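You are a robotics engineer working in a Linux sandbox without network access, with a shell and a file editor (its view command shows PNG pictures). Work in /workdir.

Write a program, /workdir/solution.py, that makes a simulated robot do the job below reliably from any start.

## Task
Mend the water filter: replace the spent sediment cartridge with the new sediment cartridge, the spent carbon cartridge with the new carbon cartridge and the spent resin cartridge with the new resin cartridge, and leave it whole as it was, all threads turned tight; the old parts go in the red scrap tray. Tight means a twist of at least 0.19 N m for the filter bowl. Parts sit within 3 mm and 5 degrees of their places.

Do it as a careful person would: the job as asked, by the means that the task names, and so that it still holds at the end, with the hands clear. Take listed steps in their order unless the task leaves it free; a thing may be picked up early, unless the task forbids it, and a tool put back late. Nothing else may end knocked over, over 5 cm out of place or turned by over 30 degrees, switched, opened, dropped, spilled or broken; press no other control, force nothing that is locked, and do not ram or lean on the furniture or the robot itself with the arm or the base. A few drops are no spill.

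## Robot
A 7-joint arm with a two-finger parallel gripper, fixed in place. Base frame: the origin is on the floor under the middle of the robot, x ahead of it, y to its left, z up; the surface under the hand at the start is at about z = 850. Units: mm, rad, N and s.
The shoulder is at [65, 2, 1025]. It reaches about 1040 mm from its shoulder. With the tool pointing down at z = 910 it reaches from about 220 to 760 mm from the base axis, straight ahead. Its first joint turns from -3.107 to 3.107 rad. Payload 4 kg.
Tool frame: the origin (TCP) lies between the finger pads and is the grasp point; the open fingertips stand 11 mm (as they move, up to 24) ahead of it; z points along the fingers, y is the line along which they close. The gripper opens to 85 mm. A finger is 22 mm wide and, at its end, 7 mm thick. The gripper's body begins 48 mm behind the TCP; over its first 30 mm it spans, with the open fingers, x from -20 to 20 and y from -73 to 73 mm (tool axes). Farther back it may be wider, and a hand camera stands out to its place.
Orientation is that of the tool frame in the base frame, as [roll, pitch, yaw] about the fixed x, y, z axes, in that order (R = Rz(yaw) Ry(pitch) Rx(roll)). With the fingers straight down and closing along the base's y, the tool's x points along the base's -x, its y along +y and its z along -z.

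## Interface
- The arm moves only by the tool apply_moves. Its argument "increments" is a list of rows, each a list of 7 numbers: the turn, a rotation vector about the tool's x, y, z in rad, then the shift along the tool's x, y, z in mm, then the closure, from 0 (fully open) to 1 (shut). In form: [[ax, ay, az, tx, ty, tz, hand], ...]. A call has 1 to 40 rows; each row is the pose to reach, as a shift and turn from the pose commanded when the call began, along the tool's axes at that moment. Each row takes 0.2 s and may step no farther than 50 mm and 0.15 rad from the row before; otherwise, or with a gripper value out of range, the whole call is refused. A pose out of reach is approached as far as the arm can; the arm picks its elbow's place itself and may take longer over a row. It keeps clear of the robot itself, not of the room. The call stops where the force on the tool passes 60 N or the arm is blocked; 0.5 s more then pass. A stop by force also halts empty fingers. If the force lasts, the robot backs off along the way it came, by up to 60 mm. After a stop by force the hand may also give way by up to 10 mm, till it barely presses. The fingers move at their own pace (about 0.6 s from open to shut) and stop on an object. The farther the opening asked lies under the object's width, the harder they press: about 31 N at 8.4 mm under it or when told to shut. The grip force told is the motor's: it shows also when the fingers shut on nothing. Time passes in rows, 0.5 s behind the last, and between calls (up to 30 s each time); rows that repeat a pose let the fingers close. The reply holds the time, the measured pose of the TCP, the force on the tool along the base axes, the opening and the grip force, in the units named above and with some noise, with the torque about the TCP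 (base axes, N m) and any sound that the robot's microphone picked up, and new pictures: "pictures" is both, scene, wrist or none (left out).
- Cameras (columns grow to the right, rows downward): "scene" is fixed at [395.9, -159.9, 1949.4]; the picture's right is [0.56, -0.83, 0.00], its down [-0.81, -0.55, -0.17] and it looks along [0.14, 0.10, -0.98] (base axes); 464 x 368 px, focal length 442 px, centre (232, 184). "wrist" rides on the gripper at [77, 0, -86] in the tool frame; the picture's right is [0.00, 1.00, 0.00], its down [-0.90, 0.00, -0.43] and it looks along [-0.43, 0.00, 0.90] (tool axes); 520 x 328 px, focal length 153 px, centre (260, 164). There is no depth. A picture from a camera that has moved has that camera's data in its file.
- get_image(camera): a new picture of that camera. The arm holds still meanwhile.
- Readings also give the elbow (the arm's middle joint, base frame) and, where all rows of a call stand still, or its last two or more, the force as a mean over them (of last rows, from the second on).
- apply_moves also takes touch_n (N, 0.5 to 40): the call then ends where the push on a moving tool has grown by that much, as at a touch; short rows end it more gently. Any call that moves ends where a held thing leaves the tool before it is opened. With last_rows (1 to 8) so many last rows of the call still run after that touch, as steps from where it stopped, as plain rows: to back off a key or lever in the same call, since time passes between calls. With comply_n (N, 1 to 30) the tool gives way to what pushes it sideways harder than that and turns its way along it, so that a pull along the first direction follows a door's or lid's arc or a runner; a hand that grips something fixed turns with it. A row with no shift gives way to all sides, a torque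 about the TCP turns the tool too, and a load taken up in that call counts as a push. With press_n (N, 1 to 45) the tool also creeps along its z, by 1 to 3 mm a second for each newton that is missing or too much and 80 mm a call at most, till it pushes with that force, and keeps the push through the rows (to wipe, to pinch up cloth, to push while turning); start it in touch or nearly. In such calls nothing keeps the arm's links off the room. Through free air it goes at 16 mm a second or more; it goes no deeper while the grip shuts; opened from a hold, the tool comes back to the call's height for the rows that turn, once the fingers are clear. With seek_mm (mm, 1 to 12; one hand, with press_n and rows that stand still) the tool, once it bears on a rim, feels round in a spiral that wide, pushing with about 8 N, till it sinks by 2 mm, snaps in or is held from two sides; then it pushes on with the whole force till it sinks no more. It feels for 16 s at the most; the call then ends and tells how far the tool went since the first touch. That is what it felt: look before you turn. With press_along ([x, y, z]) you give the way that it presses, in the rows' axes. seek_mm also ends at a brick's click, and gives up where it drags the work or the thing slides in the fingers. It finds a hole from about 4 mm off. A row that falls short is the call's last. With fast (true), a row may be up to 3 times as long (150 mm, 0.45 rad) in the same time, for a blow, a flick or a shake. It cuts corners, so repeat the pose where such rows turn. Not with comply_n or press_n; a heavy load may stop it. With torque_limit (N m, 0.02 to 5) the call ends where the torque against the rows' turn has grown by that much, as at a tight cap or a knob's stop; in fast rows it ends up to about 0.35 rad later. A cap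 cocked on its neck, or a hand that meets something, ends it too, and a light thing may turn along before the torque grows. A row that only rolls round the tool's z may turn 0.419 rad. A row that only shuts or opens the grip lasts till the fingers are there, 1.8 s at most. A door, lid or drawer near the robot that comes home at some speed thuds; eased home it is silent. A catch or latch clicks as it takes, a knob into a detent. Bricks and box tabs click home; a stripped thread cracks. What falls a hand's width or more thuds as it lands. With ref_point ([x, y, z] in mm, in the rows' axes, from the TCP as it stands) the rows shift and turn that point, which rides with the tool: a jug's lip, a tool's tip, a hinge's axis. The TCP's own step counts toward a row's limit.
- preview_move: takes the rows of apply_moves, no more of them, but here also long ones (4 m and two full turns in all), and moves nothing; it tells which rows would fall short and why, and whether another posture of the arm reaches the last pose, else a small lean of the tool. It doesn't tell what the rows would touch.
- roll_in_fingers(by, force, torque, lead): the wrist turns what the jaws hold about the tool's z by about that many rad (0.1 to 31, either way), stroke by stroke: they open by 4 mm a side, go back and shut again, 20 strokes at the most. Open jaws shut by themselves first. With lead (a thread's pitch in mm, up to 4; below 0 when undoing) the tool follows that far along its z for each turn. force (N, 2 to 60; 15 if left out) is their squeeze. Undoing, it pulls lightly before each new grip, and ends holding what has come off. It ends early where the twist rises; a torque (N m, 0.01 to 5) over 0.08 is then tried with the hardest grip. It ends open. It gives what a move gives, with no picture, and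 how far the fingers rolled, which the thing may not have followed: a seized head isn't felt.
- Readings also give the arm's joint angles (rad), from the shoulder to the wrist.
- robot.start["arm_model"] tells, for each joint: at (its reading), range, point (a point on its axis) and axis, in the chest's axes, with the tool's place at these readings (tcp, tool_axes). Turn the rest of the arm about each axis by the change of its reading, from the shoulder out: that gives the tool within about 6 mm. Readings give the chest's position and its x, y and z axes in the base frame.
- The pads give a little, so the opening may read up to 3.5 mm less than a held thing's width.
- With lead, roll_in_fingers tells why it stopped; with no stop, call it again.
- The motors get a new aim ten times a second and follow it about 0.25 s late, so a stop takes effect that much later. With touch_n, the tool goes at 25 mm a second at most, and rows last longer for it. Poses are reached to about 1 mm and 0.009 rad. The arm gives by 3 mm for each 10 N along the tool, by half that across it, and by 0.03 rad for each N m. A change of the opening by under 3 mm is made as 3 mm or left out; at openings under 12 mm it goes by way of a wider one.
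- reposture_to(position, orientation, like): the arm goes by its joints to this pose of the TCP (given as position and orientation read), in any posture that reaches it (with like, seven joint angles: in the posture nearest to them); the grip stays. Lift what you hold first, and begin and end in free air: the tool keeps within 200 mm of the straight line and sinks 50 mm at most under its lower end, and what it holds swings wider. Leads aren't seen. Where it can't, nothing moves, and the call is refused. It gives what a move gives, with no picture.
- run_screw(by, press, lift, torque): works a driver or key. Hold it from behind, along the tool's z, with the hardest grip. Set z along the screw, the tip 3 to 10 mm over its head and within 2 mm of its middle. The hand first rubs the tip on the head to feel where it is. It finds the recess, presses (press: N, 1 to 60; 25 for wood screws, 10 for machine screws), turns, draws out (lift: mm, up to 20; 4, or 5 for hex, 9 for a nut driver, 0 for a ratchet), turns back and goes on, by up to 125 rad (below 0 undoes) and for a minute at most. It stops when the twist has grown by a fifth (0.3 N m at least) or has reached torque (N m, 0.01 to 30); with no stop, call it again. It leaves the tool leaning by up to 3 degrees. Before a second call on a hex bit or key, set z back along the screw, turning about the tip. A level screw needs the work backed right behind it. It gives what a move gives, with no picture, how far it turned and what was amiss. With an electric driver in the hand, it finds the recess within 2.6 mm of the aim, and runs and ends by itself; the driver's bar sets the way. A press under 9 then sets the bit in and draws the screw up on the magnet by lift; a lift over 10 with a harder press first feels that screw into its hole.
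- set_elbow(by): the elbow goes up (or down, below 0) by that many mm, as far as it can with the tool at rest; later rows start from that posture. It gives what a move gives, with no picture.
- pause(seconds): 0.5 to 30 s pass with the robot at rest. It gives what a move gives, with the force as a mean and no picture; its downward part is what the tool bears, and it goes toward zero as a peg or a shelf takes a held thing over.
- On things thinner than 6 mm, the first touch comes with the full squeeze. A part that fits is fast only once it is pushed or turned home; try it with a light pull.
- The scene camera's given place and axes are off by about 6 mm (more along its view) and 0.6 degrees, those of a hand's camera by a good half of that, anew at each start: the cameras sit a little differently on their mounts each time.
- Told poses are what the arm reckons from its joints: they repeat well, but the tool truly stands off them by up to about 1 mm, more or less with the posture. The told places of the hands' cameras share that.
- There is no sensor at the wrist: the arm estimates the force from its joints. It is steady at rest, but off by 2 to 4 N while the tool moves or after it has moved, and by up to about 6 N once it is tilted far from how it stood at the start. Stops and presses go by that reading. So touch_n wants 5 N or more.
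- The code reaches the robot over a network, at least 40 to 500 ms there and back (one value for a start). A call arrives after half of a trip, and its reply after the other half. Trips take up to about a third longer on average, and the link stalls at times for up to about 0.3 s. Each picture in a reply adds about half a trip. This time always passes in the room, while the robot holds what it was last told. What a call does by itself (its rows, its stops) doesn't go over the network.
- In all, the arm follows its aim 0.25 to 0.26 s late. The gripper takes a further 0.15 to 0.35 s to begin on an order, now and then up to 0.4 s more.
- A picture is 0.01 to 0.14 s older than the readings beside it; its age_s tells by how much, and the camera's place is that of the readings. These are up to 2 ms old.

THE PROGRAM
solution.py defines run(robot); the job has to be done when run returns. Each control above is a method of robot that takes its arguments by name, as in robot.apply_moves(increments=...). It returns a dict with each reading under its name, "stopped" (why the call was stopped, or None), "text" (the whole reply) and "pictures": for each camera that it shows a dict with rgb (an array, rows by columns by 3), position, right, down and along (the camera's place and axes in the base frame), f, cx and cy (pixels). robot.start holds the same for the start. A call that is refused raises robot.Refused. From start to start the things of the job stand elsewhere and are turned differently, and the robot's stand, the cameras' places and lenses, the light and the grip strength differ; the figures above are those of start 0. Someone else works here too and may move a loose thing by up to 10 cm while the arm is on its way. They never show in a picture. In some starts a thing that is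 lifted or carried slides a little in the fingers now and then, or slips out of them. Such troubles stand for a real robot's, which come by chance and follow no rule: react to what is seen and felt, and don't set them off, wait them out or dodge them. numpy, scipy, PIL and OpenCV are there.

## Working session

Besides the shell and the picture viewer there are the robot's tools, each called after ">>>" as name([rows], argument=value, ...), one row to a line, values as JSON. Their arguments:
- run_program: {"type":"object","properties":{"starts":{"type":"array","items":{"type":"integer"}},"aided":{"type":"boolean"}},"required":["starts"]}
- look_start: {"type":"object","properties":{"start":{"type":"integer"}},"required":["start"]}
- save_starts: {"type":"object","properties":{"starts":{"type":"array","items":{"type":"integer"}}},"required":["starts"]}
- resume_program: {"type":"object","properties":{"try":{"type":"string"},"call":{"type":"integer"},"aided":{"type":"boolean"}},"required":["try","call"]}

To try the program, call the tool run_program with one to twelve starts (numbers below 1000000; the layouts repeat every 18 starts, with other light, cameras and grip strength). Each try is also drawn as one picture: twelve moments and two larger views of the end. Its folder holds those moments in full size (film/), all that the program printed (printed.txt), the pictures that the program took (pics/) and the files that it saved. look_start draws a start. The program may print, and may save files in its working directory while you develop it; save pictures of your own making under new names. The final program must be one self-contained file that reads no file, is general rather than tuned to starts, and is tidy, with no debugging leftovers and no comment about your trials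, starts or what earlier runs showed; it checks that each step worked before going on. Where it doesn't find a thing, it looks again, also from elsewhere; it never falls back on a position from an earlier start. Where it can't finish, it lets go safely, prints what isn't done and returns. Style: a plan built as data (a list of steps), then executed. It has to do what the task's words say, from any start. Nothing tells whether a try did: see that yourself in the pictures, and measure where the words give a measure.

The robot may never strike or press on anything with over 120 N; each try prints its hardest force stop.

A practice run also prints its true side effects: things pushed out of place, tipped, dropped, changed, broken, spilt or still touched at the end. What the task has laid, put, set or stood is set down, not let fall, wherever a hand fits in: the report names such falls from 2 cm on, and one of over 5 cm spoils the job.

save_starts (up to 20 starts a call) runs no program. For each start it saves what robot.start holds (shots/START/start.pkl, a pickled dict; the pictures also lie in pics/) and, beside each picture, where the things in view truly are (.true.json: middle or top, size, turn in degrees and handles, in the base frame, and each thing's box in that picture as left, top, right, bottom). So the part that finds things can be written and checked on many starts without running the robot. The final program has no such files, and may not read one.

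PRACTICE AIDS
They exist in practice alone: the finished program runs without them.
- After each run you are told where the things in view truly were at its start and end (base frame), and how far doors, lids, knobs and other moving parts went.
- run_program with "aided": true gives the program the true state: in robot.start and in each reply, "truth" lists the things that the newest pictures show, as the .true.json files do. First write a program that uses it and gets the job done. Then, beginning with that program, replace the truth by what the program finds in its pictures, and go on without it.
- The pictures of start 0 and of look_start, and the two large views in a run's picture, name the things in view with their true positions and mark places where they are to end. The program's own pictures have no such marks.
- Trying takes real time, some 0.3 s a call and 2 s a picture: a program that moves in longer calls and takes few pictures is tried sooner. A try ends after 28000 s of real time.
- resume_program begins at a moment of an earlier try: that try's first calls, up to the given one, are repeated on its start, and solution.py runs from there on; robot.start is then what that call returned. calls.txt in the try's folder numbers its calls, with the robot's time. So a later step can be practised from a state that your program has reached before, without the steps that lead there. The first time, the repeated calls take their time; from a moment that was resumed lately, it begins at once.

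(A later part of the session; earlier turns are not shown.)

```bash
cd /workdir && ls && wc -l src/*.py && cat src/head0.py src/geom.py src/view.py
```

```text
build.py
data.py
dev.py
dev_013.py
kin.py
lg.sh
lib0.py
mont.py
mounts.pkl
pics
runs
sheet.py
shots
solution.py
src
start0
sub.py
summ.py
t1.py
t2.py
t3.py
t3b.py
t3c.py
t4.py
t5.py
t6.py
t7.py
t8.py
t9.py
t_common.py
v
   72 src/collect.py
   74 src/eyes.py
   83 src/geom.py
  136 src/goals.py
    9 src/head0.py
  635 src/job.py
  247 src/motion.py
  105 src/parts.py
  274 src/shapes.py
    2 src/short.py
   62 src/trace.py
  114 src/view.py
 1813 total
import pickle
from dataclasses import dataclass, field

import cv2
import numpy as np
from scipy.spatial.transform import Rotation

FULL_OPEN = 85.0
BENCH = 850.0
# ----------------------------------------------------------------------------
# Geometry
# ----------------------------------------------------------------------------

UP = np.array([0.0, 0.0, 1.0])


def wrap(angle):
    return (angle + np.pi) % (2 * np.pi) - np.pi


def norm(v):
    return np.linalg.norm(v, axis=-1)


def unit(v):
    return v / np.maximum(norm(v), 1e-9)[..., None]


def dot(a, b):
    return np.sum(a * b, axis=-1)


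def turn(vector):
    return cv2.Rodrigues(np.asarray(vector, float))[0]


def rotvec(R):
    return Rotation.from_matrix(R).as_rotvec()


def point(xy, z):
    return np.array([xy[0], xy[1], z], float)


def direction(angle):
    """Level unit vectors."""
    return np.stack([np.cos(angle), np.sin(angle), np.zeros_like(angle, float)], axis=-1)


def bearing(v):
    return np.arctan2(v[1], v[0])


def lattice(x, y, z):
    return np.stack(np.meshgrid(x, y, z, indexing="ij"), axis=-1).reshape(-1, 3).astype(float)


def orient(heading, lean=0.0):
    """Fingers down, camera on the side `heading`, fingers tipped that way by `lean`."""
    return turn(heading * UP) @ turn([0, -lean, 0]) @ np.diag([1.0, -1.0, -1.0])


@dataclass(frozen=True)
class Pose:
    p: np.ndarray
    R: np.ndarray = field(default_factory=lambda: np.eye(3))

    def __matmul__(self, other):
        return Pose(self.place(other.p), self.R @ other.R)

    def inverse(self):
        return Pose(-self.R.T @ self.p, self.R.T)

    def place(self, points):
        return np.asarray(points, float) @ self.R.T + self.p

    def shifted(self, by):
        return Pose(self.p + by, self.R)

    def at_height(self, z):
        return Pose(point(self.p, z), self.R)

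    def turned(self, vector, pivot):
        return Pose(pivot + turn(vector) @ (self.p - pivot), turn(vector) @ self.R)

    @property
    def axis(self):
        return self.R[:, 2]

    @property
    def heading(self):
        return bearing(self.R[:, 0])
# ----------------------------------------------------------------------------
# Pictures
# ----------------------------------------------------------------------------

WOOD_RGB = np.array([200.0, 160.0, 105.0], np.float32)


def ramp(x, zero, one):
    return np.clip((x - zero) / (one - zero), 0, 1)


def band(x, a, b, c, d):
    return np.minimum(ramp(x, a, b), ramp(x, d, c))


# How surely a pixel has a colour, from hue (degrees), saturation and value.
COLOURS = {
    "wood": lambda h, s, v: band(h, 25, 28, 41, 45) * band(s, 0.29, 0.35, 0.68, 0.76) * ramp(v, 0.25, 0.35),
    "orange": lambda h, s, v: (band(h, 11, 15, 27, 32) * ramp(v, 0.2, 0.35)
                               * ramp(s + ramp(h, 29, 23) * 0.3, 0.6, 0.72)),
    "red": lambda h, s, v: band(h, -15, -5, 12, 16) * ramp(s, 0.4, 0.55) * ramp(v, 0.15, 0.3),
    "green": lambda h, s, v: band(h, 75, 92, 140, 165) * ramp(s, 0.22, 0.38) * ramp(v, 0.08, 0.15),
    "blue": lambda h, s, v: (band(h, 203, 211, 240, 260) * ramp(v, 0.04, 0.1)
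                             * ramp(s + ramp(v, 0.55, 0.75) * 0.32, 0.45, 0.58)),
    "navy": lambda h, s, v: band(h, 200, 212, 250, 275) * ramp(s, 0.2, 0.4) * ramp(v, 0.03, 0.08),
    "white": lambda h, s, v: ramp(s, 0.45, 0.33) * ramp(v, 0.3, 0.42),
    "dim": lambda h, s, v: ramp(v, 0.55, 0.4),
    "black": lambda h, s, v: ramp(v, 0.26, 0.14),
    "yellow": lambda h, s, v: band(h, 28, 34, 55, 65) * ramp(s, 0.62, 0.75) * ramp(v, 0.12, 0.22),
    "brown": lambda h, s, v: ramp(v, 0.55, 0.42) * np.maximum(band(h, 0, 10, 60, 90), ramp(v, 0.2, 0.1)),
}


def to_hsv(rgb):
    h, s, v = cv2.split(cv2.cvtColor(rgb / 255, cv2.COLOR_RGB2HSV))
    return (h + 30) % 360 - 30, s, v


def bench_gain(rgb):
    """Channel gains that give the bench's wood its usual colour."""
    pixels = rgb[::2, ::2].reshape(-1, 3).astype(np.float32)
    r, g, b = pixels.T
    wood = (r > 1.08 * g) & (r < 1.55 * g) & (g > 1.25 * b) & (g < 2.2 * b) & (r > 70)
    if wood.sum() < 500:
        return None
    return WOOD_RGB / np.median(pixels[wood], axis=0)


def sample(image, uv):
    """Bilinear values at pixel positions of any shape; zero outside the picture."""
    flat = uv.reshape(-1, 2).clip(-9, 9999).astype(np.float32)
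    pad = 1000 - len(flat) % 1000
    grid = np.vstack([flat, np.zeros((pad, 2), np.float32)]).reshape(-1, 1000, 2)
    values = cv2.remap(image, grid, None, cv2.INTER_LINEAR)
    return values.reshape(-1, *image.shape[2:])[:len(flat)].reshape(*uv.shape[:-1], *image.shape[2:])


class View:
    """A colour-balanced picture with its camera. `clear` marks what the robot does not cover."""

    def __init__(self, picture, gain, mount, robot_blocks):
        self.rgb = picture["rgb"].astype(np.float32) * gain.astype(np.float32)
        u, _, vt = np.linalg.svd(np.array([picture[k] for k in ("right", "down", "along")], float))
        self.told = Pose(np.array(picture["position"], float), (u @ vt).T)
        self.f = picture["f"]
        self.centre = np.array([picture["cx"], picture["cy"]]) - 0.5
        self.hsv = to_hsv(cv2.GaussianBlur(self.rgb, (0, 0), 0.6))
        self.maps = {}
        self.clear = np.ones(self.rgb.shape[:2], np.float32)
        self.clear[[0, 1, -2, -1]] = self.clear[:, [0, 1, -2, -1]] = 0
        self.remount(mount)
        self.cover(robot_blocks)

    def remount(self, mount):
        """Shifts and turns the camera from its told place, along its own axes."""
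        self.camera = self.told @ Pose(mount[:3], turn(mount[3:]))

    def cover(self, blocks):
        for corners in blocks:
            outline = np.rint(self.project(corners).clip(-3000, 3000)).astype(np.int32)
            cv2.fillConvexPoly(self.clear, cv2.convexHull(outline), 0.0)
        self.maps = {}

    def project(self, points):
        local = (points - self.camera.p) @ self.camera.R
        return self.centre + self.f * local[..., :2] / np.maximum(local[..., 2:], 1e-3)

    def colour(self, name):
        if name not in self.maps:
            either = np.max([COLOURS[one](*self.hsv) for one in name.split(" or ")], axis=0)
            self.maps[name] = (either * self.clear).astype(np.float32)
        return self.maps[name]

    def shows(self, name, points):
        return sample(self.colour(name), self.project(points))

    def sees(self, points):
        return sample(self.clear, self.project(points))

    def edges(self, uv, outward, colour, reach):
        """How far along `outward` the border of a patch of `colour` lies; NaN where there is none."""
        steps = np.arange(-reach - 2, reach + 2.01, 0.5)
        line = uv[:, None] + steps[:, None] * outward[:, None]
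        along = outward[:, None, ::-1] * [1, -1]
        rgb = sum(sample(self.rgb, line + k * along) for k in (-0.8, 0, 0.8)) / 3
        inside, clear = sample(self.colour(colour), line), sample(self.clear, line)
        slope = norm(rgb[:, 4:-2] - rgb[:, 2:-4])
        merit = (slope[:, 1:-1] * np.maximum(inside[:, :-8], inside[:, 1:-7]) * (1 - 0.6 * inside[:, 8:])
                 * np.minimum(clear[:, :-8], clear[:, 8:]) * np.exp(-0.5 * (steps[4:-4] / reach) ** 2))
        merit *= (slope[:, 1:-1] >= slope[:, :-2]) & (slope[:, 1:-1] >= slope[:, 2:])
        best, rows = merit.argmax(axis=1), np.arange(len(uv))
        before, peak, after = (slope[rows, best + k] for k in range(3))
        offset = steps[4 + best] + 0.25 * (after - before) / np.maximum(2 * peak - before - after, 1e-3)
        return np.where(merit[rows, best] > 5, offset, np.nan)
```

```bash
cd /workdir && cat src/shapes.py
```

```text
# ----------------------------------------------------------------------------
# Shapes: what the parts look like. A shape's origin is the middle of its foot.
#
# probes() tells, for many places at once, where a colour should (or should not) show.
# outline() tells where its borders lie: points, their tangents, and points just inside.
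# ----------------------------------------------------------------------------

@dataclass(frozen=True)
class Probe:
    points: np.ndarray
    colour: str
    wanted: bool
    weight: float = 1.0
    shares: np.ndarray = 1.0


@dataclass(frozen=True)
class Section:
    low: float
    high: float
    radius: float
    colour: str = None
    weight: float = 1.0


class Round:
    """A stack of cylinders, from the top down."""

    def __init__(self, *sections):
        self.sections = sections
        self.height = sections[0].high
        self.radius = max(s.radius for s in sections)
        self.telltales = [(s.colour, np.array([0, 0, (s.low + s.high) / 2])) for s in sections[:1]]

    def probes(self, places, R, view):
        axis = R[:, 2]
        for s in self.sections:
            if s.colour is None:
                continue
            half = (s.high - s.low) / 2
            middle = (places + axis * (s.low + half))[:, None]
            pixel = norm(view.camera.p - middle) / view.f
            sight = unit(view.camera.p - middle)
            cos = dot(sight, axis)
            sin = np.sqrt(1.000001 - cos ** 2)
            across = unit(np.cross(axis, sight))
            facing = np.cross(across, axis)
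            end = (s.high == self.height) - (s.low == 0)
            angles = np.linspace(-0.9, 0.9, 5)[:, None]
            side = middle + s.radius * (np.cos(angles) * facing + np.sin(angles) * across)
            aslant = np.maximum(sin - self.radius / (pixel * view.f), 0)
            side_area = 4 * s.radius * half * aslant
            if not end:
                points = np.concatenate([side + k * half * axis for k in (-0.6, 0, 0.6)], axis=1)
                yield Probe(points, s.colour, True, s.weight * ramp(2 * half * aslant / pixel, 1, 8)[:, 0])
                continue
            angles = np.arange(8)[:, None] * np.pi / 4
            face = middle + end * half * axis + 0.7 * s.radius * (np.cos(angles) * facing + np.sin(angles) * across)
            face_area = np.pi * s.radius ** 2 * np.maximum(end * cos, 0) * s.radius / self.radius
            shares = np.concatenate([side_area.repeat(5, 1) / 5, face_area.repeat(8, 1) / 8], axis=1)
            weight = s.weight * ramp((side_area + face_area) / (2 * s.radius * pixel), 0.3, 3)[:, 0]
            yield Probe(np.concatenate([side, face], axis=1), s.colour, True, weight, shares)
            margin = 4 + 1.5 * pixel
            tall = (half * sin + s.radius * abs(cos) + margin)[..., None] * np.cross(sight, across)
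            wide = (s.radius + margin)[..., None] * across
            yield Probe(middle + 1.08 * (np.cos(angles) * wide + np.sin(angles) * tall), s.colour, False, weight)

    def outline(self, eye):
        out = direction(np.arange(64) * np.pi / 32)
        for s in self.sections:
            if s.colour is None or (s.high < self.height and s.low > 0):
                continue
            points, tangents = [], []
            for z, sign in ((s.low, -1), (s.high, 1)):
                rim = s.radius * out + z * UP
                border = (sign * (eye[2] - z) > 0) != (dot(eye - rim, out) > 0)
                border &= np.arange(64) % (1 if s.radius > 12 else 2) == 0
                points.append(rim[border])
                tangents.append(np.cross(UP, out[border]))
            if norm(eye[:2]) > 2 * s.radius:
                sides = direction(bearing(eye) + np.arccos(s.radius / norm(eye[:2])) * np.array([-1, 1]))
                for z in np.arange(s.low + 2, s.high - 1, 2):
                    points.append(s.radius * sides + z * UP)
                    tangents.append([UP, UP])
            points, tangents = np.vstack(points), np.vstack(tangents)
            shown = ~self.hides(points, eye, s)
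            colour = s.colour + " or dim" if s.low == 0 and eye[2] > self.height else s.colour
            yield colour, points[shown], tangents[shown], (s.low + s.high) / 2 * UP

    def hides(self, points, eye, but=None):
        rays = points[:, None] + unit(eye - points)[:, None] * np.arange(4, 140, 4)[:, None]
        hidden = np.zeros(len(points), bool)
        for s in self.sections:
            if s is not but:
                hidden |= ((norm(rays[..., :2]) < s.radius) & (rays[..., 2] > s.low) & (rays[..., 2] < s.high)).any(1)
        return hidden

    def hull(self, margin=0.0):
        out = direction(np.arange(16) * np.pi / 8)
        return np.vstack([(s.radius + margin) * out + z * UP
                          for s in self.sections for z in (s.low - margin, s.high + margin)])


class Block:
    """A box of one colour, with holes through it along its middle line."""

    def __init__(self, length, width, height, colour, holes=(), hole_radius=0.0):
        self.half = np.array([length, width]) / 2
        self.height, self.colour = height, colour
        self.holes = lattice(holes, 0, height)
        self.hole_radius = hole_radius
        self.radius = width / 2
        self.telltales = [(colour, np.array([x * length, 0, height])) for x in (-0.2, 0.2)]

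    def probes(self, places, R, view):
        (a, b), z = self.half, self.height
        pixel = np.median(norm(view.camera.p - places)) / view.f
        gap = 9 + 2 * pixel
        top = lattice(np.linspace(6 - a, a - 6, 13), (-0.7 * b, 0.7 * b), z)
        flanks = lattice(np.linspace(-a, a, 9), (-b - gap, b + gap), z / 2)
        ends = lattice((-a - gap, a + gap), (-b / 2, 0, b / 2), z / 2)
        for points, wanted, weight in ((top, True, 1), (flanks, False, 1), (ends, False, 0.7), (self.holes, False, 0.5)):
            if len(points):
                yield Probe(places[:, None] + points @ R.T, self.colour, wanted, weight)

    def outline(self, eye):
        middle = self.height / 2 * UP
        half = point(self.half, self.height / 2)
        axes, sight = np.eye(3), eye - middle
        for along in (0, 1):
            steps = np.arange(3 - half[along], half[along] - 2, 4)[:, None] * axes[along]
            for side in (-1, 1):
                for level in (-1, 1):
                    if (side * sight[1 - along] > half[1 - along]) != (level * sight[2] > half[2]):
                        points = middle + steps + side * half * axes[1 - along] + level * half * UP
                        yield self.colour, points, np.tile(axes[along], (len(points), 1)), middle + steps
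        out = direction(np.arange(20) * np.pi / 10)
        for hole in self.holes:
            yield self.colour, hole + self.hole_radius * out, np.cross(UP, out), hole + 2 * self.hole_radius * out

    def hull(self, margin=0.0):
        a, b = self.half + margin
        return lattice((-a, a), (-b, b), (-margin, self.height + margin))


class Row:
    """Round parts that stand in a row along x."""

    def __init__(self, shape, offsets):
        self.shape = shape
        self.offsets = lattice(offsets, 0, 0)
        self.height = shape.height
        self.telltales = [(colour, spot + offset) for colour, spot in shape.telltales for offset in self.offsets]

    def probes(self, places, R, view):
        each = [self.shape.probes(places + R @ offset, R, view) for offset in self.offsets]
        for alike in zip(*each):
            shares = [np.broadcast_to(p.shares, p.points.shape[:2]) for p in alike]
            yield Probe(np.concatenate([p.points for p in alike], axis=1), alike[0].colour, alike[0].wanted,
                        np.mean([p.weight for p in alike], axis=0), np.concatenate(shares, axis=1))

    def outline(self, eye):
        for k, offset in enumerate(self.offsets):
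            for colour, points, tangents, inner in self.shape.outline(eye - offset):
                shown = np.ones(len(points), bool)
                for other in np.delete(self.offsets, k, axis=0):
                    shown &= ~self.shape.hides(points + offset - other, eye - other)
                yield colour, points[shown] + offset, tangents[shown], inner + offset


# ----------------------------------------------------------------------------
# Finding a shape roughly, and fitting it exactly
# ----------------------------------------------------------------------------

def match(shape, places, R, view):
    """How well (0 to 1) a view agrees with the shape at each of the places."""
    score = None
    for probe in shape.probes(places, R, view):
        uv = view.project(probe.points)
        shares = np.broadcast_to(probe.shares, uv.shape[:2])
        shares = shares / np.maximum(shares.sum(1, keepdims=True), 1e-9)
        seen = dot(sample(view.clear, uv), shares)
        shown = dot(sample(view.colour(probe.colour), uv), shares)
        if score is None:
            score = ramp(seen, 0.1, 0.6)
        wrong = (seen - shown if probe.wanted else shown) + 0.25 * (1 - seen) ** 2
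        score = score * (1 - probe.weight * wrong / (seen + (1 - seen) ** 2))
    return score


def search(shape, lies, views, centre, span, step=4.0, least=0.2):
    """Likely poses within `span` of `centre`, best first, as (score, pose).

    `lies` lists the ways that the shape may lie, as poses of it over the origin.
    """
    offsets = np.arange(-span, span + 1, step)
    grid = lattice(centre[0] + offsets, centre[1] + offsets, 0)
    found = []
    for view in views:
        for lie in lies:
            places = grid + lie.p
            for colour, spot in shape.telltales:
                spots = places + lie.R @ spot
                places = places[view.shows(colour, spots) > 0.2]
            if len(places):
                scores = match(shape, places, lie.R, view)
                best = [k for k in np.argsort(-scores)[:60] if scores[k] > least]
                found += [(scores[k], Pose(places[k], lie.R)) for k in best]
    distinct = []
    for score, pose in sorted(found, key=lambda f: -f[0]):
        if all(norm(middle_of(shape, pose) - middle_of(shape, other)) > 30 for _, other in distinct):
            distinct.append((score, pose))
    return distinct


def middle_of(shape, pose):
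    return pose.place(shape.height / 2 * UP)


def border_marks(shape, pose, view, reach):
    """Points of the shape's outline, with the pixels and directions of the edges found for them."""
    marks, expected = [], 0
    for colour, points, tangents, inner in shape.outline(pose.inverse().place(view.camera.p)):
        uv = view.project(pose.place(points))
        outward = unit(view.project(pose.place(points + 0.1 * tangents)) - uv)[:, ::-1] * [1, -1]
        outward *= np.sign(dot(outward, uv - view.project(pose.place(inner))))[:, None]
        shown = sample(view.clear, uv + 2 * outward) * sample(view.clear, uv - 2 * outward) > 0.9
        if shown.any():
            expected += shown.sum()
            edge = uv[shown] + outward[shown] * view.edges(uv[shown], outward[shown], colour, reach)[:, None]
            marks.append(np.hstack([points[shown], edge, outward[shown]])[np.isfinite(edge[:, 0])])
    return np.vstack(marks + [np.zeros((0, 7))]), expected


@dataclass(frozen=True)
class Fit:
    pose: Pose
    support: float
    count: int
    mount: np.ndarray


def fit(shape, pose, views, spread, axes=np.eye(3), pivot=None, mount_spread=None, reaches=(5, 3, 2, 1.5, 1.5)):
    """Moves the pose till the shape's outline lies on the edges in the views.

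    `spread` is how far it may be off: three shifts and three turns (about `pivot`) along `axes`.
    With `mount_spread`, the camera's place on its mount is fitted as well.
    """
    pivot = middle_of(shape, pose) if pivot is None else pivot
    scale = np.concatenate([spread, [0.3], np.zeros(6) if mount_spread is None else mount_spread])
    free = np.flatnonzero(scale)
    x = np.zeros(13)

    def posed(x):
        if mount_spread is not None:
            for view in views:
                view.remount(x[7:])
        return pose.turned(axes @ x[3:6], pivot).shifted(axes @ x[:3])

    def misses(x):
        now = posed(x)
        return np.concatenate([dot(view.project(now.place(m[:, :3])) - m[:, 3:5], m[:, 5:]) + x[6]
                               for view, m in zip(views, marks)])

    for reach in reaches:
        marks, expected = zip(*(border_marks(shape, posed(x), view, reach) for view in views))
        for softness in (reach / 2, reach / 3, reach / 4):
            miss = misses(x)
            slopes = np.array([(misses(x + 1e-3 * scale[k] * np.eye(13)[k]) - miss) / 1e-3 for k in free])
            weighted = slopes / (1 + (miss / softness) ** 2)
            x[free] -= scale[free] * np.linalg.solve(weighted @ slopes.T + np.eye(len(free)),
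                                                     weighted @ miss + x[free] / scale[free])
    count = int((abs(misses(x)) < 0.7).sum())
    return Fit(posed(x), count / max(sum(expected), 1), count, x[7:])
```

```bash
cd /workdir && cat src/motion.py src/eyes.py
```

```text
# ----------------------------------------------------------------------------
# The arm
# ----------------------------------------------------------------------------

TIPS = np.array([0.0, 0.0, 24.0])   # the fingertips, in tool axes
SPARE = 14.0                        # stretch that the arm keeps in hand where it can


class Mishap(Exception):
    """Something went wrong; the step may be tried again."""


class Dropped(Mishap):
    """The held part has left the fingers."""


def split_turn(R):
    """An orientation as a heading, and a tilt from straight down that rides with the heading."""
    axis = np.cross(-UP, R[:, 2])
    tilt = unit(axis) * np.arctan2(norm(axis), -R[2, 2])
    heading = bearing(turn(-tilt) @ R[:, 0])
    return heading, turn(-heading * UP) @ tilt


class Arm:
    """Moves in base coordinates, on top of the robot's relative rows."""

    def __init__(self, robot):
        self.robot = robot
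        model = robot.start["arm_model"]
        joints = np.array(model["point"])
        self.shoulder = np.array(robot.start["chest position"]) + point(joints[0], joints[1][2])
        self.upper = norm(joints[3] - joints[1])
        self.fore = norm(joints[5] - joints[3])
        self.hand_length = norm(np.array(model["tcp"]) - joints[5])
        self.bend_limit = model["range"][5][1]
        self.closure = 0.0
        self.load_width = None
        self.note(robot.start)

    def note(self, reply):
        """Takes in a reply and returns why the call was stopped."""
        self.reply = reply
        self.pose = Pose(np.array(reply["position"], float),
                         Rotation.from_euler("xyz", reply["orientation"]).as_matrix())
        self.joints = np.array(reply["joint angles"], float)
        self.opening = reply["opening"]
        self.load = -reply["contact_force"][2]
        stopped = reply["stopped"] or ""
        trace("arm", self)
        if self.load_width and ("left the tool" in stopped or self.opening < self.load_width - 8):
            self.load_width = None
            raise Dropped("it slipped out of the fingers")
        return stopped

    # What the arm can reach, with its elbow up

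    def azimuth(self, p):
        return bearing(p - self.shoulder)

    def radius(self, p):
        return norm((p - self.shoulder)[..., :2])

    def around(self, azimuth, radius, z):
        return point(self.shoulder + radius * direction(azimuth), z)

    def wrist(self, hand):
        return hand.p - self.hand_length * hand.axis

    def spare(self, hand):
        return self.upper + self.fore - norm(self.wrist(hand) - self.shoulder)

    def wrist_angles(self, hand):
        """The last three joints: the forearm's roll, the wrist's bend and the hand's spin."""
        span = self.wrist(hand) - self.shoulder
        length, along = norm(span), unit(span)
        run = min((length ** 2 + self.upper ** 2 - self.fore ** 2) / (2 * length), self.upper)
        elbow = run * along + np.sqrt(self.upper ** 2 - run ** 2) * unit(UP - along[2] * along)
        forearm, side = unit(span - elbow), unit(np.cross(UP, span))
        hinge = unit(np.cross(forearm, hand.axis))
        return (np.arctan2(hand.axis @ side, hand.axis @ np.cross(side, forearm)),
                np.arccos(np.clip(forearm @ hand.axis, -1, 1)),
                np.arctan2(hand.R[:, 0] @ hinge, hand.R[:, 0] @ np.cross(hand.axis, hinge)))

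    def reaches(self, hand, spare=SPARE):
        if self.spare(hand) < spare or self.radius(self.wrist(hand)) < 270:
            return False
        roll, bend, spin = self.wrist_angles(hand)
        return abs(roll) < 1.6 and 0.35 < bend < self.bend_limit - 0.08 and abs(spin) < 2.75

    def within_reach(self, hand, about=TIPS, spare=SPARE):
        """The pose, tipped toward the shoulder about a point of the tool as little as it takes."""
        pivot = hand.place(about)
        axis = direction(self.azimuth(pivot) - np.pi / 2)
        for tip in np.arange(0, 1.2, 0.01):
            tipped = hand.turned(axis * tip, pivot)
            if self.spare(tipped) >= spare:
                break
        return tipped

    # Paths

    def leg(self, start, end, about, step, spin=None):
        """Poses that take the tool's point `about` straight from one pose to another.

        Given the hand's present `spin`, they go round the shoulder instead, and the hand
        turns the way that its last joint allows.
        """
        if self.spare(end) < 2:
            end = self.within_reach(end, about)
        a, b = start.place(about), end.place(about)
        (heading, tilt0), (heading1, tilt1) = split_turn(start.R), split_turn(end.R)
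        swing, sweep = wrap(heading1 - heading), wrap(self.azimuth(b) - self.azimuth(a))
        if spin is not None:
            free = self.wrist_angles(end)[2] - spin + sweep
            swing = free + wrap(swing - free)
        spares = np.minimum([self.spare(start), self.spare(end)], SPARE) - 0.5

        def between(s):
            spot = a + s * (b - a)
            if spin is not None:
                radius = self.radius(a) + s * (self.radius(b) - self.radius(a))
                spot = self.around(self.azimuth(a) + s * sweep, radius, spot[2])
            R = turn((heading + s * swing) * UP) @ turn(tilt0 + s * (tilt1 - tilt0)) @ orient(0)
            return self.within_reach(Pose(spot - R @ about, R), about, spares @ [1 - s, s])

        count = int(max(np.ceil(norm(b - a) / step), np.ceil(abs(swing) / 0.13), 1))
        while count < 300:
            poses = [start] + [between(s) for s in np.arange(1, count + 1) / count]
            if all(norm(p.p - q.p) < 44 and norm(rotvec(p.R.T @ q.R)) < 0.135 for p, q in zip(poses, poses[1:])):
                return poses[1:]
            count += 1 + count // 5
        raise Mishap("there is no smooth way there")

    def follow(self, poses, **options):
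        while poses:
            rows = []
            for pose in poses[:40]:
                relative = self.pose.inverse() @ pose
                if norm(rotvec(relative.R)) > 2.0:
                    break
                rows.append([float(v) for v in (*rotvec(relative.R), *relative.p, self.closure)])
            poses = poses[len(rows):]
            stopped = self.note(self.robot.apply_moves(increments=rows, **options))
            if stopped:
                return stopped
        return ""

    def glide(self, poses, about, tolerance=3.0):
        """Follows poses through free air, and corrects what is left of the way."""
        target = poses[-1]
        for _ in range(4):
            stopped = self.follow(poses + [target])
            if stopped:
                raise Mishap("the arm was " + stopped)
            miss = norm((target.place(about) - self.pose.place(about)) * [1, 1, 0.4])
            if miss < tolerance and norm(rotvec(target.R.T @ self.pose.R)) < 0.012 + 0.006 * tolerance:
                return
            poses = self.leg(self.pose, target, about, 20)
        if miss > 6:
            raise Mishap("the arm falls short of its aim")

    def move(self, target, about=TIPS, step=25.0, tolerance=3.0):
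        self.glide(self.leg(self.pose, target, about, step), about, tolerance)

    def travel(self, target, about=TIPS, floor=BENCH + 180):
        """Up till the tool's point `about` is at `floor`, round the shoulder, and down."""
        def raised(hand):
            return hand.shifted(max(floor - hand.place(about)[2], 0) * UP)

        step = 32.0 if self.load_width else 42.0
        poses = self.leg(self.pose, raised(self.pose), about, step)
        spin = self.joints[6] + wrap(self.wrist_angles(poses[-1])[2] - self.joints[6])
        poses += self.leg(poses[-1], raised(target), about, step, spin)
        self.glide(poses + self.leg(poses[-1], target, about, 25.0), about)

    def feel(self, target, about=TIPS, step=3.0):
        """Moves slowly toward a pose; returns whether something was touched on the way."""
        return bool(self.follow(self.leg(self.pose, target, about, step), touch_n=8))

    def press_down(self, force, **options):
        down = [float(v) for v in -self.pose.R[2]]
        self.follow([self.pose] * 4, press_n=force, press_along=down, **options)

    def twist(self, angle, pull=0.0):
        """Turns the hand about its own axis, pulling back along it with a light force."""
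        poses = [self.pose @ Pose(np.zeros(3), turn(a * UP)) for a in np.linspace(0, angle, 8)[1:]]
        return self.follow(poses, torque_limit=0.8, **({"press_n": pull, "press_along": [0, 0, -1]} if pull else {}))

    def set_opening(self, opening):
        """The fingers go to this opening during the next move."""
        self.load_width = None
        self.closure = float(np.clip(1 - opening / FULL_OPEN, 0, 1))

    def open_to(self, opening):
        self.set_opening(opening)
        self.follow([self.pose])

    def roll(self, **options):
        self.load_width = None
        stopped = self.note(self.robot.roll_in_fingers(**options))
        self.set_opening(self.opening)
        return stopped, abs(self.reply["fingers rolled"])

    def raise_elbow(self):
        if abs(self.joints[2]) > 0.45:
            self.note(self.robot.set_elbow(by=150))

    def settle_posture(self, hand):
        """Goes by the joints to the elbow-up posture, in which the hand can spin both ways."""
        like = [self.azimuth(hand.p), 0.4, 0.0, 1.1, 0.0, 1.6, self.wrist_angles(hand)[2]]
        self.note(self.robot.reposture_to(
            position=[float(v) for v in hand.p],
            orientation=[float(v) for v in Rotation.from_matrix(hand.R).as_euler("xyz")],
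            like=[float(v) for v in like]))

    def hand_blocks(self):
        return [self.pose.place(block) for block in finger_blocks(self.opening)]

    def arm_blocks(self):
        cube = lattice((-1, 1), (-1, 1), (-1, 1))
        joints = [point(self.shoulder, BENCH - 100), self.shoulder, np.array(self.reply["elbow"]),
                  self.wrist(self.pose), self.pose.place([0, 0, -110])]
        links = [np.vstack([a + 52 * cube, b + 52 * cube]) for a, b in zip(joints, joints[1:])]
        return links + [self.pose.place(CAMERA_BLOCK)] + self.hand_blocks()


CAMERA_BLOCK = lattice((40, 66, 92), (-45, -15, 15, 45), (-110, -74))


def finger_blocks(opening):
    """Convex blocks, in tool axes, that cover the fingers and the front of the gripper's body."""
    half = opening / 2
    tip = 25 - 13 * min(opening / FULL_OPEN, 1) ** 2.5
    blocks = [lattice((-19, 19), (-45, 45), (-75, -48))]
    for side in (-1, 1):
        knuckle = lattice((-16, 16), side * np.array([half - 3, half + 26]), (tip - 52, tip - 36))
        blocks.append(lattice((-12, 12), side * np.array([half - 0.5, half + 9]), (tip - 40, tip)))
        blocks.append(np.vstack([knuckle, lattice((-15, 15), side * np.array([half + 2, half + 12]), tip - 20)]))
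        blocks.append(np.vstack([knuckle, lattice((-22, 22), side * np.array([5, half + 36]), -75)]))
    return blocks


def hand_points(opening):
    """Points on the outside of the hand and wrist, in tool axes."""
    ring = 46 * direction(np.arange(8) * np.pi / 4)
    return np.vstack(finger_blocks(opening) + [CAMERA_BLOCK] + [ring - z * UP for z in range(90, 331, 40)])
# ----------------------------------------------------------------------------
# The cameras, and a map of what stands on the bench
# ----------------------------------------------------------------------------

class Eyes:
    def __init__(self, robot, arm):
        self.robot, self.arm = robot, arm
        self.gain = {"scene": np.ones(3), "wrist": np.ones(3)}
        self.mount = {"scene": np.zeros(6), "wrist": np.zeros(6)}
        self.recent = []

    def look(self, camera="wrist"):
        reply = self.robot.get_image(camera=camera)
        picture = reply["pictures"][camera]
        gain = bench_gain(picture["rgb"])
        if gain is not None:
            self.gain[camera] = gain
        robot_blocks = self.arm.hand_blocks() if camera == "wrist" else self.arm.arm_blocks()
        view = View(picture, self.gain[camera], self.mount[camera], robot_blocks)
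        trace("view", view, camera, reply)
        return view

    def survey(self):
        """Pictures of both cameras, which are kept for the map."""
        views = [self.look("wrist"), self.look("scene")]
        self.recent = self.recent[-4:] + views
        return views


class Clutter:
    """How high things stand on the bench. Space is empty where the wood shows through it."""

    CELL = 6.0

    def __init__(self, views, centre):
        steps = np.arange(-900, 901, self.CELL)
        self.cells = lattice(centre[0] + steps, centre[1] + steps, BENCH).reshape(len(steps), len(steps), 3)
        self.tops = np.zeros(self.cells.shape[:2], np.float32)
        standing = np.ones(self.tops.shape, bool)
        for ground, heights in (("wood", range(0, 36, 12)), ("wood or red", range(36, 260, 12))):
            masks = [cv2.erode(cv2.medianBlur(view.colour(ground), 5), np.ones((5, 5))) for view in views]
            for height in heights:
                points = self.cells[standing] + height * UP
                shown = [sample(mask, view.project(points)) for mask, view in zip(masks, views)]
                standing[standing] = np.max(shown, axis=0) < 0.5
                self.tops[standing] = height + 6
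        self.bare = self.tops == 0
        for view in views[-2:]:
            doubt = (view.sees(self.cells) > 0.9) & (view.shows("wood", self.cells) < 0.15)
            self.bare &= cv2.medianBlur(doubt.astype(np.uint8), 3) == 0

    def add(self, things):
        """Puts in known things, and works out how much bare wood there is round each cell."""
        for shape, pose in things:
            self.tops = np.maximum(self.tops, self.heights_of(shape, pose))
        free = (self.bare & (self.tops == 0)).astype(np.uint8)
        self.room = self.CELL * cv2.distanceTransform(free, cv2.DIST_L2, 5)

    def heights_of(self, shape, pose, margin=0.0):
        corners = pose.place(shape.hull(margin))
        heights = np.zeros(self.tops.shape, np.float32)
        outline = cv2.convexHull(np.rint(self.index(corners)).astype(np.int32))
        return cv2.fillConvexPoly(heights, outline, float(corners[:, 2].max() - BENCH))

    def index(self, points):
        return (points - self.cells[0, 0])[..., 1::-1] / self.CELL

    def leave_out(self, shape, pose):
        self.tops[self.heights_of(shape, pose, 12) > 0] = 0

    def intrusion(self, points):
        """How deep, summed over the points, they lie in what stands on the bench."""
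        tops = sample(self.tops, self.index(points))
        return np.clip(BENCH + tops - points[:, 2], 0, 30)[tops > 3].sum()
```

```bash
cd /workdir && cat src/parts.py src/goals.py
```

```text
# ----------------------------------------------------------------------------
# The parts of the job
# ----------------------------------------------------------------------------

KINDS = ("sediment", "carbon", "resin")
CAP_COLOURS = {"sediment": "blue", "carbon": "green", "resin": "orange"}
NEW_COLOURS = {"sediment": "white", "carbon": "black", "resin": "yellow"}

PITCH = 82.0            # from one station of the filter to the next
SEAT = BENCH + 36       # height of the base's top, on which cartridges and bowls sit
THREAD_RUN = 7.4        # how much higher a bowl sits before it is screwed down
THREAD_LEAD = 3.0
TIGHT = 0.5             # N m
STROKE = 3.0            # how far the hand turns a bowl with one grip

BOWL = Round(Section(101, 112.6, 7.5, "navy"), Section(9, 101, 25), Section(0, 9, 27, "navy", 0.7))
BAR = Block(208, 34, 16, "orange", (-PITCH, 0, PITCH), 8.5)
BAR_SEAT = SEAT + 101
TRAY = Block(208, 128, 30, "red")
TRAY_FLOOR = BENCH + 4
FILTER_BULK = Block(290, 100, SEAT - BENCH, "white")


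def cartridge(cap, body):
    return Round(Section(84, 92, 18.5, cap), Section(8, 84, 18, body, 0.8), Section(0, 8, 18.5, cap, 0.5))


def upright(p, heading=0.0):
    return Pose(np.asarray(p, float), turn(heading * UP))


def lying(shape, middle, heading):
    """A round part on its side, with its foot toward `heading`."""
    R = turn(heading * UP) @ turn([0, -np.pi / 2, 0])
    return Pose(middle - shape.height / 2 * R[:, 2], R)


def spun(pose, y):
    """A round part's pose, spun about its own axis so that its y axis comes nearest to `y`."""
    x = unit(np.cross(y, pose.axis))
    return Pose(pose.p, np.column_stack([x, np.cross(pose.axis, x), pose.axis]))


def squared(pose, hand, y):
    """A gripped part's pose, turned about the grip so that its y axis lies along `y`, as the pads force it."""
    height = (hand.p - pose.p) @ pose.axis
    x = unit(np.cross(y, pose.axis))
    R = np.column_stack([x, y, np.cross(x, y)])
    return Pose(pose.place(height * UP) - height * R[:, 2], R)


def stands(pose):
    return pose.axis[2] > 0.95


@dataclass(eq=False)
class Part:
    """A loose part. `pose` is where it was last seen; `misses` are look-alikes that were ruled out."""
    name: str
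    shape: object
    width: float
    grip_height: float
    pose: Pose = None
    screwed: bool = False
    misses: list = field(default_factory=list)

    @property
    def round(self):
        return isinstance(self.shape, Round)

    def lies(self, fallen):
        """The ways in which it may lie, over the origin."""
        if not self.round:
            levels = (BENCH, BAR_SEAT, BAR_SEAT + 12) if fallen else (BENCH,)
            return [upright(z * UP, a) for z in levels for a in np.arange(45) * np.pi / 45]
        lies = [upright((BENCH + 2) * UP)]
        if fallen:
            lies += [upright(SEAT * UP)]
            lies += [lying(self.shape, (z + self.shape.radius) * UP, a)
                     for z in (BENCH + 1, SEAT) for a in np.arange(36) * np.pi / 18]
        return lies

    def holds(self, pose):
        """Ways to hold it when it lies at `pose`, as (its pose in the tool frame, how awkward that is)."""
        if not self.round:
            return [(Pose(self.grip_height * UP, orient(side)).inverse(), 0) for side in (0, np.pi)]
        if stands(pose):
            return [(Pose(self.grip_height * UP, orient(0, lean)).inverse(), 60 * lean)
                    for lean in (0, 0.15, 0.3, 0.45, 0.6, 0.75)]
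        if pose.axis[2] < -0.7:
            return [(Pose(14 * UP, orient(0, lean)).inverse(), 0) for lean in (2.3, -2.3)]
        raised = max(BENCH + 28 - pose.place((self.grip_height - 12) * UP)[2], 0)
        return [(Pose(np.array([-np.sign(lean) * raised, 0, height]), orient(0, lean)).inverse(), 10 * abs(lean))
                for lean in (-0.65, -0.8, -0.95, 0.8, 0.95, 1.1, -1.3, 1.3, -np.pi / 2, np.pi / 2)
                for height in ((self.grip_height - 12,) if abs(lean) < 1.2 else (25, 46, 70))]

    def spins(self, pose, hold, azimuth, twists):
        """The poses of the part, all alike to look at, from which the hand may pick its heading."""
        if not self.round:
            return [pose]
        if abs(pose.axis[2]) > 0.7:
            sides = [direction(azimuth + twist) for twist in twists]
        else:
            sides = [UP * np.sign(hold.R[2, 0]) * -1]
        return [spun(pose, np.cross(pose.axis, side)) for side in sides]
# ----------------------------------------------------------------------------
# Where parts are put
#
# places() offers poses as (pose, cost); review() checks one in a picture taken from above it
# and returns it corrected, or None; holds() tells whether the part is there.
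# ----------------------------------------------------------------------------

ANY_TWIST = np.arange(-2.4, 2.5, 0.4)


class Goal:
    twists = ANY_TWIST      # the hand's headings that will do, from straight away from the shoulder
    fitted = False          # whether the part has to be threaded onto something
    guided = 13.0           # from this far above its place, the part has to come straight down

    def __init__(self, job):
        self.job = job

    def lookout(self, part, place):
        """Where the part is held while its place is looked at."""
        return place


class OnBench(Goal):
    """Anywhere on bare wood, standing."""

    def spots(self, clutter, room):
        """Well separated places near the filter, the roomiest first."""
        cells = clutter.cells
        distance = norm((cells - self.job.filter.p)[..., :2])
        radius = self.job.arm.radius(cells)
        cost = 0.08 * distance + np.maximum(75 - room, 0) + 0.3 * np.maximum(380 - radius, 0)
        cost[(room < 8) | (distance > 320) | (radius < 310) | (radius > 650)] = np.inf
        for _ in range(8):
            best = np.unravel_index(cost.argmin(), cost.shape)
            if np.isfinite(cost[best]):
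                yield cells[best], cost[best]
                cost[norm(cells - cells[best]) < 40] = np.inf

    def places(self, part, clutter):
        if part.round:
            return [(upright(p), cost) for p, cost in self.spots(clutter, clutter.room - part.shape.radius)]
        # The bar goes where it leaves the best spot to the bowls.
        kept = [p for p, _ in self.spots(clutter, clutter.room - BOWL.radius)][:1]
        free = np.minimum.reduce([clutter.room] + [np.maximum(norm(clutter.cells - p) - 50, 0) for p in kept])
        places = []
        for swing in np.arange(-1.2, 1.3, 0.3):
            heading = self.job.filter.heading + swing
            room = np.min([sample(free.astype(np.float32), clutter.index(clutter.cells + x * direction(heading)))
                           + 0.2 * abs(x) for x in np.linspace(-100, 100, 7)], axis=0) - 32
            places += [(upright(p, heading), cost + 5 * abs(swing)) for p, cost in self.spots(clutter, room)]
        return sorted(places, key=lambda place: place[1])[:16]

    def review(self, part, place, view):
        footprint = place.place(part.shape.hull()) * [1, 1, 0] + BENCH * UP
        middle = footprint.mean(axis=0)
        points = np.vstack([middle + share * (footprint - middle) for share in (0.2, 0.4, 0.6, 0.8, 1.0)])
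        seen = view.sees(points).sum()
        return place if seen - view.shows("wood", points).sum() < 0.3 * seen + 2 else None

    def holds(self, part):
        return stands(part.pose) and part.pose.p[2] < BENCH + 9


class LaidOnBench(OnBench):
    """On its side on bare wood, turned so that it can be taken again and stood up."""

    def places(self, part, clutter):
        shape = part.shape
        return [(lying(shape, p + shape.radius * UP, self.job.arm.azimuth(p) + twist), cost)
                for p, cost in self.spots(clutter, clutter.room - shape.height / 2)
                for twist in (-1.8, -1.2, -0.6, 0, 0.6, 1.2, 1.8)
                if self.job.can_stand_up(part, lying(shape, p + shape.radius * UP, self.job.arm.azimuth(p) + twist),
                                         clutter)]


class InTray(Goal):
    """Standing in the red scrap tray."""

    def places(self, part, clutter):
        tray = self.job.tray
        inside = [p.pose.place(z * UP) for p in self.job.parts if p is not part and p.pose and self.holds(p)
                  for z in (0, 46, 92)]
        places = []
        for offset in lattice((-66, 0, 66), (-22, 0, 22), 0):
            p = point(tray.place(offset), TRAY_FLOOR)
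            gap = min([norm((p - other)[:2]) for other in inside] + [60])
            if gap > 44:
                places.append((upright(p), 2 * (60 - gap) + 0.1 * self.job.arm.radius(p) - 0.5 * abs(offset[0])))
        return places

    def review(self, part, place, view):
        before = self.job.tray
        if not self.job.find_tray([view]):
            self.job.find_tray([self.job.eyes.look("scene")])
        return place if norm(self.job.tray.p - before.p) < 6 else None

    def holds(self, part):
        middle = self.job.tray.inverse().place(middle_of(part.shape, part.pose))
        return bool((abs(middle[:2]) < TRAY.half - 12).all()) and middle[2] < 58


class OnFilter(Goal):
    """At a station of the filter (the middle one, for the bar), with the part's foot at `height`."""
    twists, fitted = (0.0,), True

    def __init__(self, job, offset, height, guided, push):
        self.job, self.offset, self.height = job, offset, height
        self.guided = guided
        self.push = push    # the force that presses the part home

    def pose(self):
        return (self.job.filter @ Pose(np.array([self.offset, 0, 0]))).at_height(self.height)

    def places(self, part, clutter):
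        return [(self.pose(), 0)]

    def lookout(self, part, place):
        middle = self.job.filter.p
        back = -direction(self.job.arm.azimuth(middle))
        if not part.round:
            back = place.R[:, 1] * np.sign(place.R[:, 1] @ back)
        return Pose(middle + (90 if part.round else 65) * back, place.R)

    def review(self, part, place, view):
        before = self.pose()
        self.job.find_filter_again([view])
        after = self.pose()
        if norm(after.p - before.p) > 25:
            return None
        return place.turned(wrap(after.heading - before.heading) * UP, place.p).shifted(after.p - place.p)

    def holds(self, part):
        off = self.pose().inverse() @ part.pose
        askew = 0 if part.round else abs(np.sin(off.heading))
        return stands(part.pose) and norm(off.p[:2]) < 2.5 and -THREAD_RUN < off.p[2] < 4 and askew < 0.04
```

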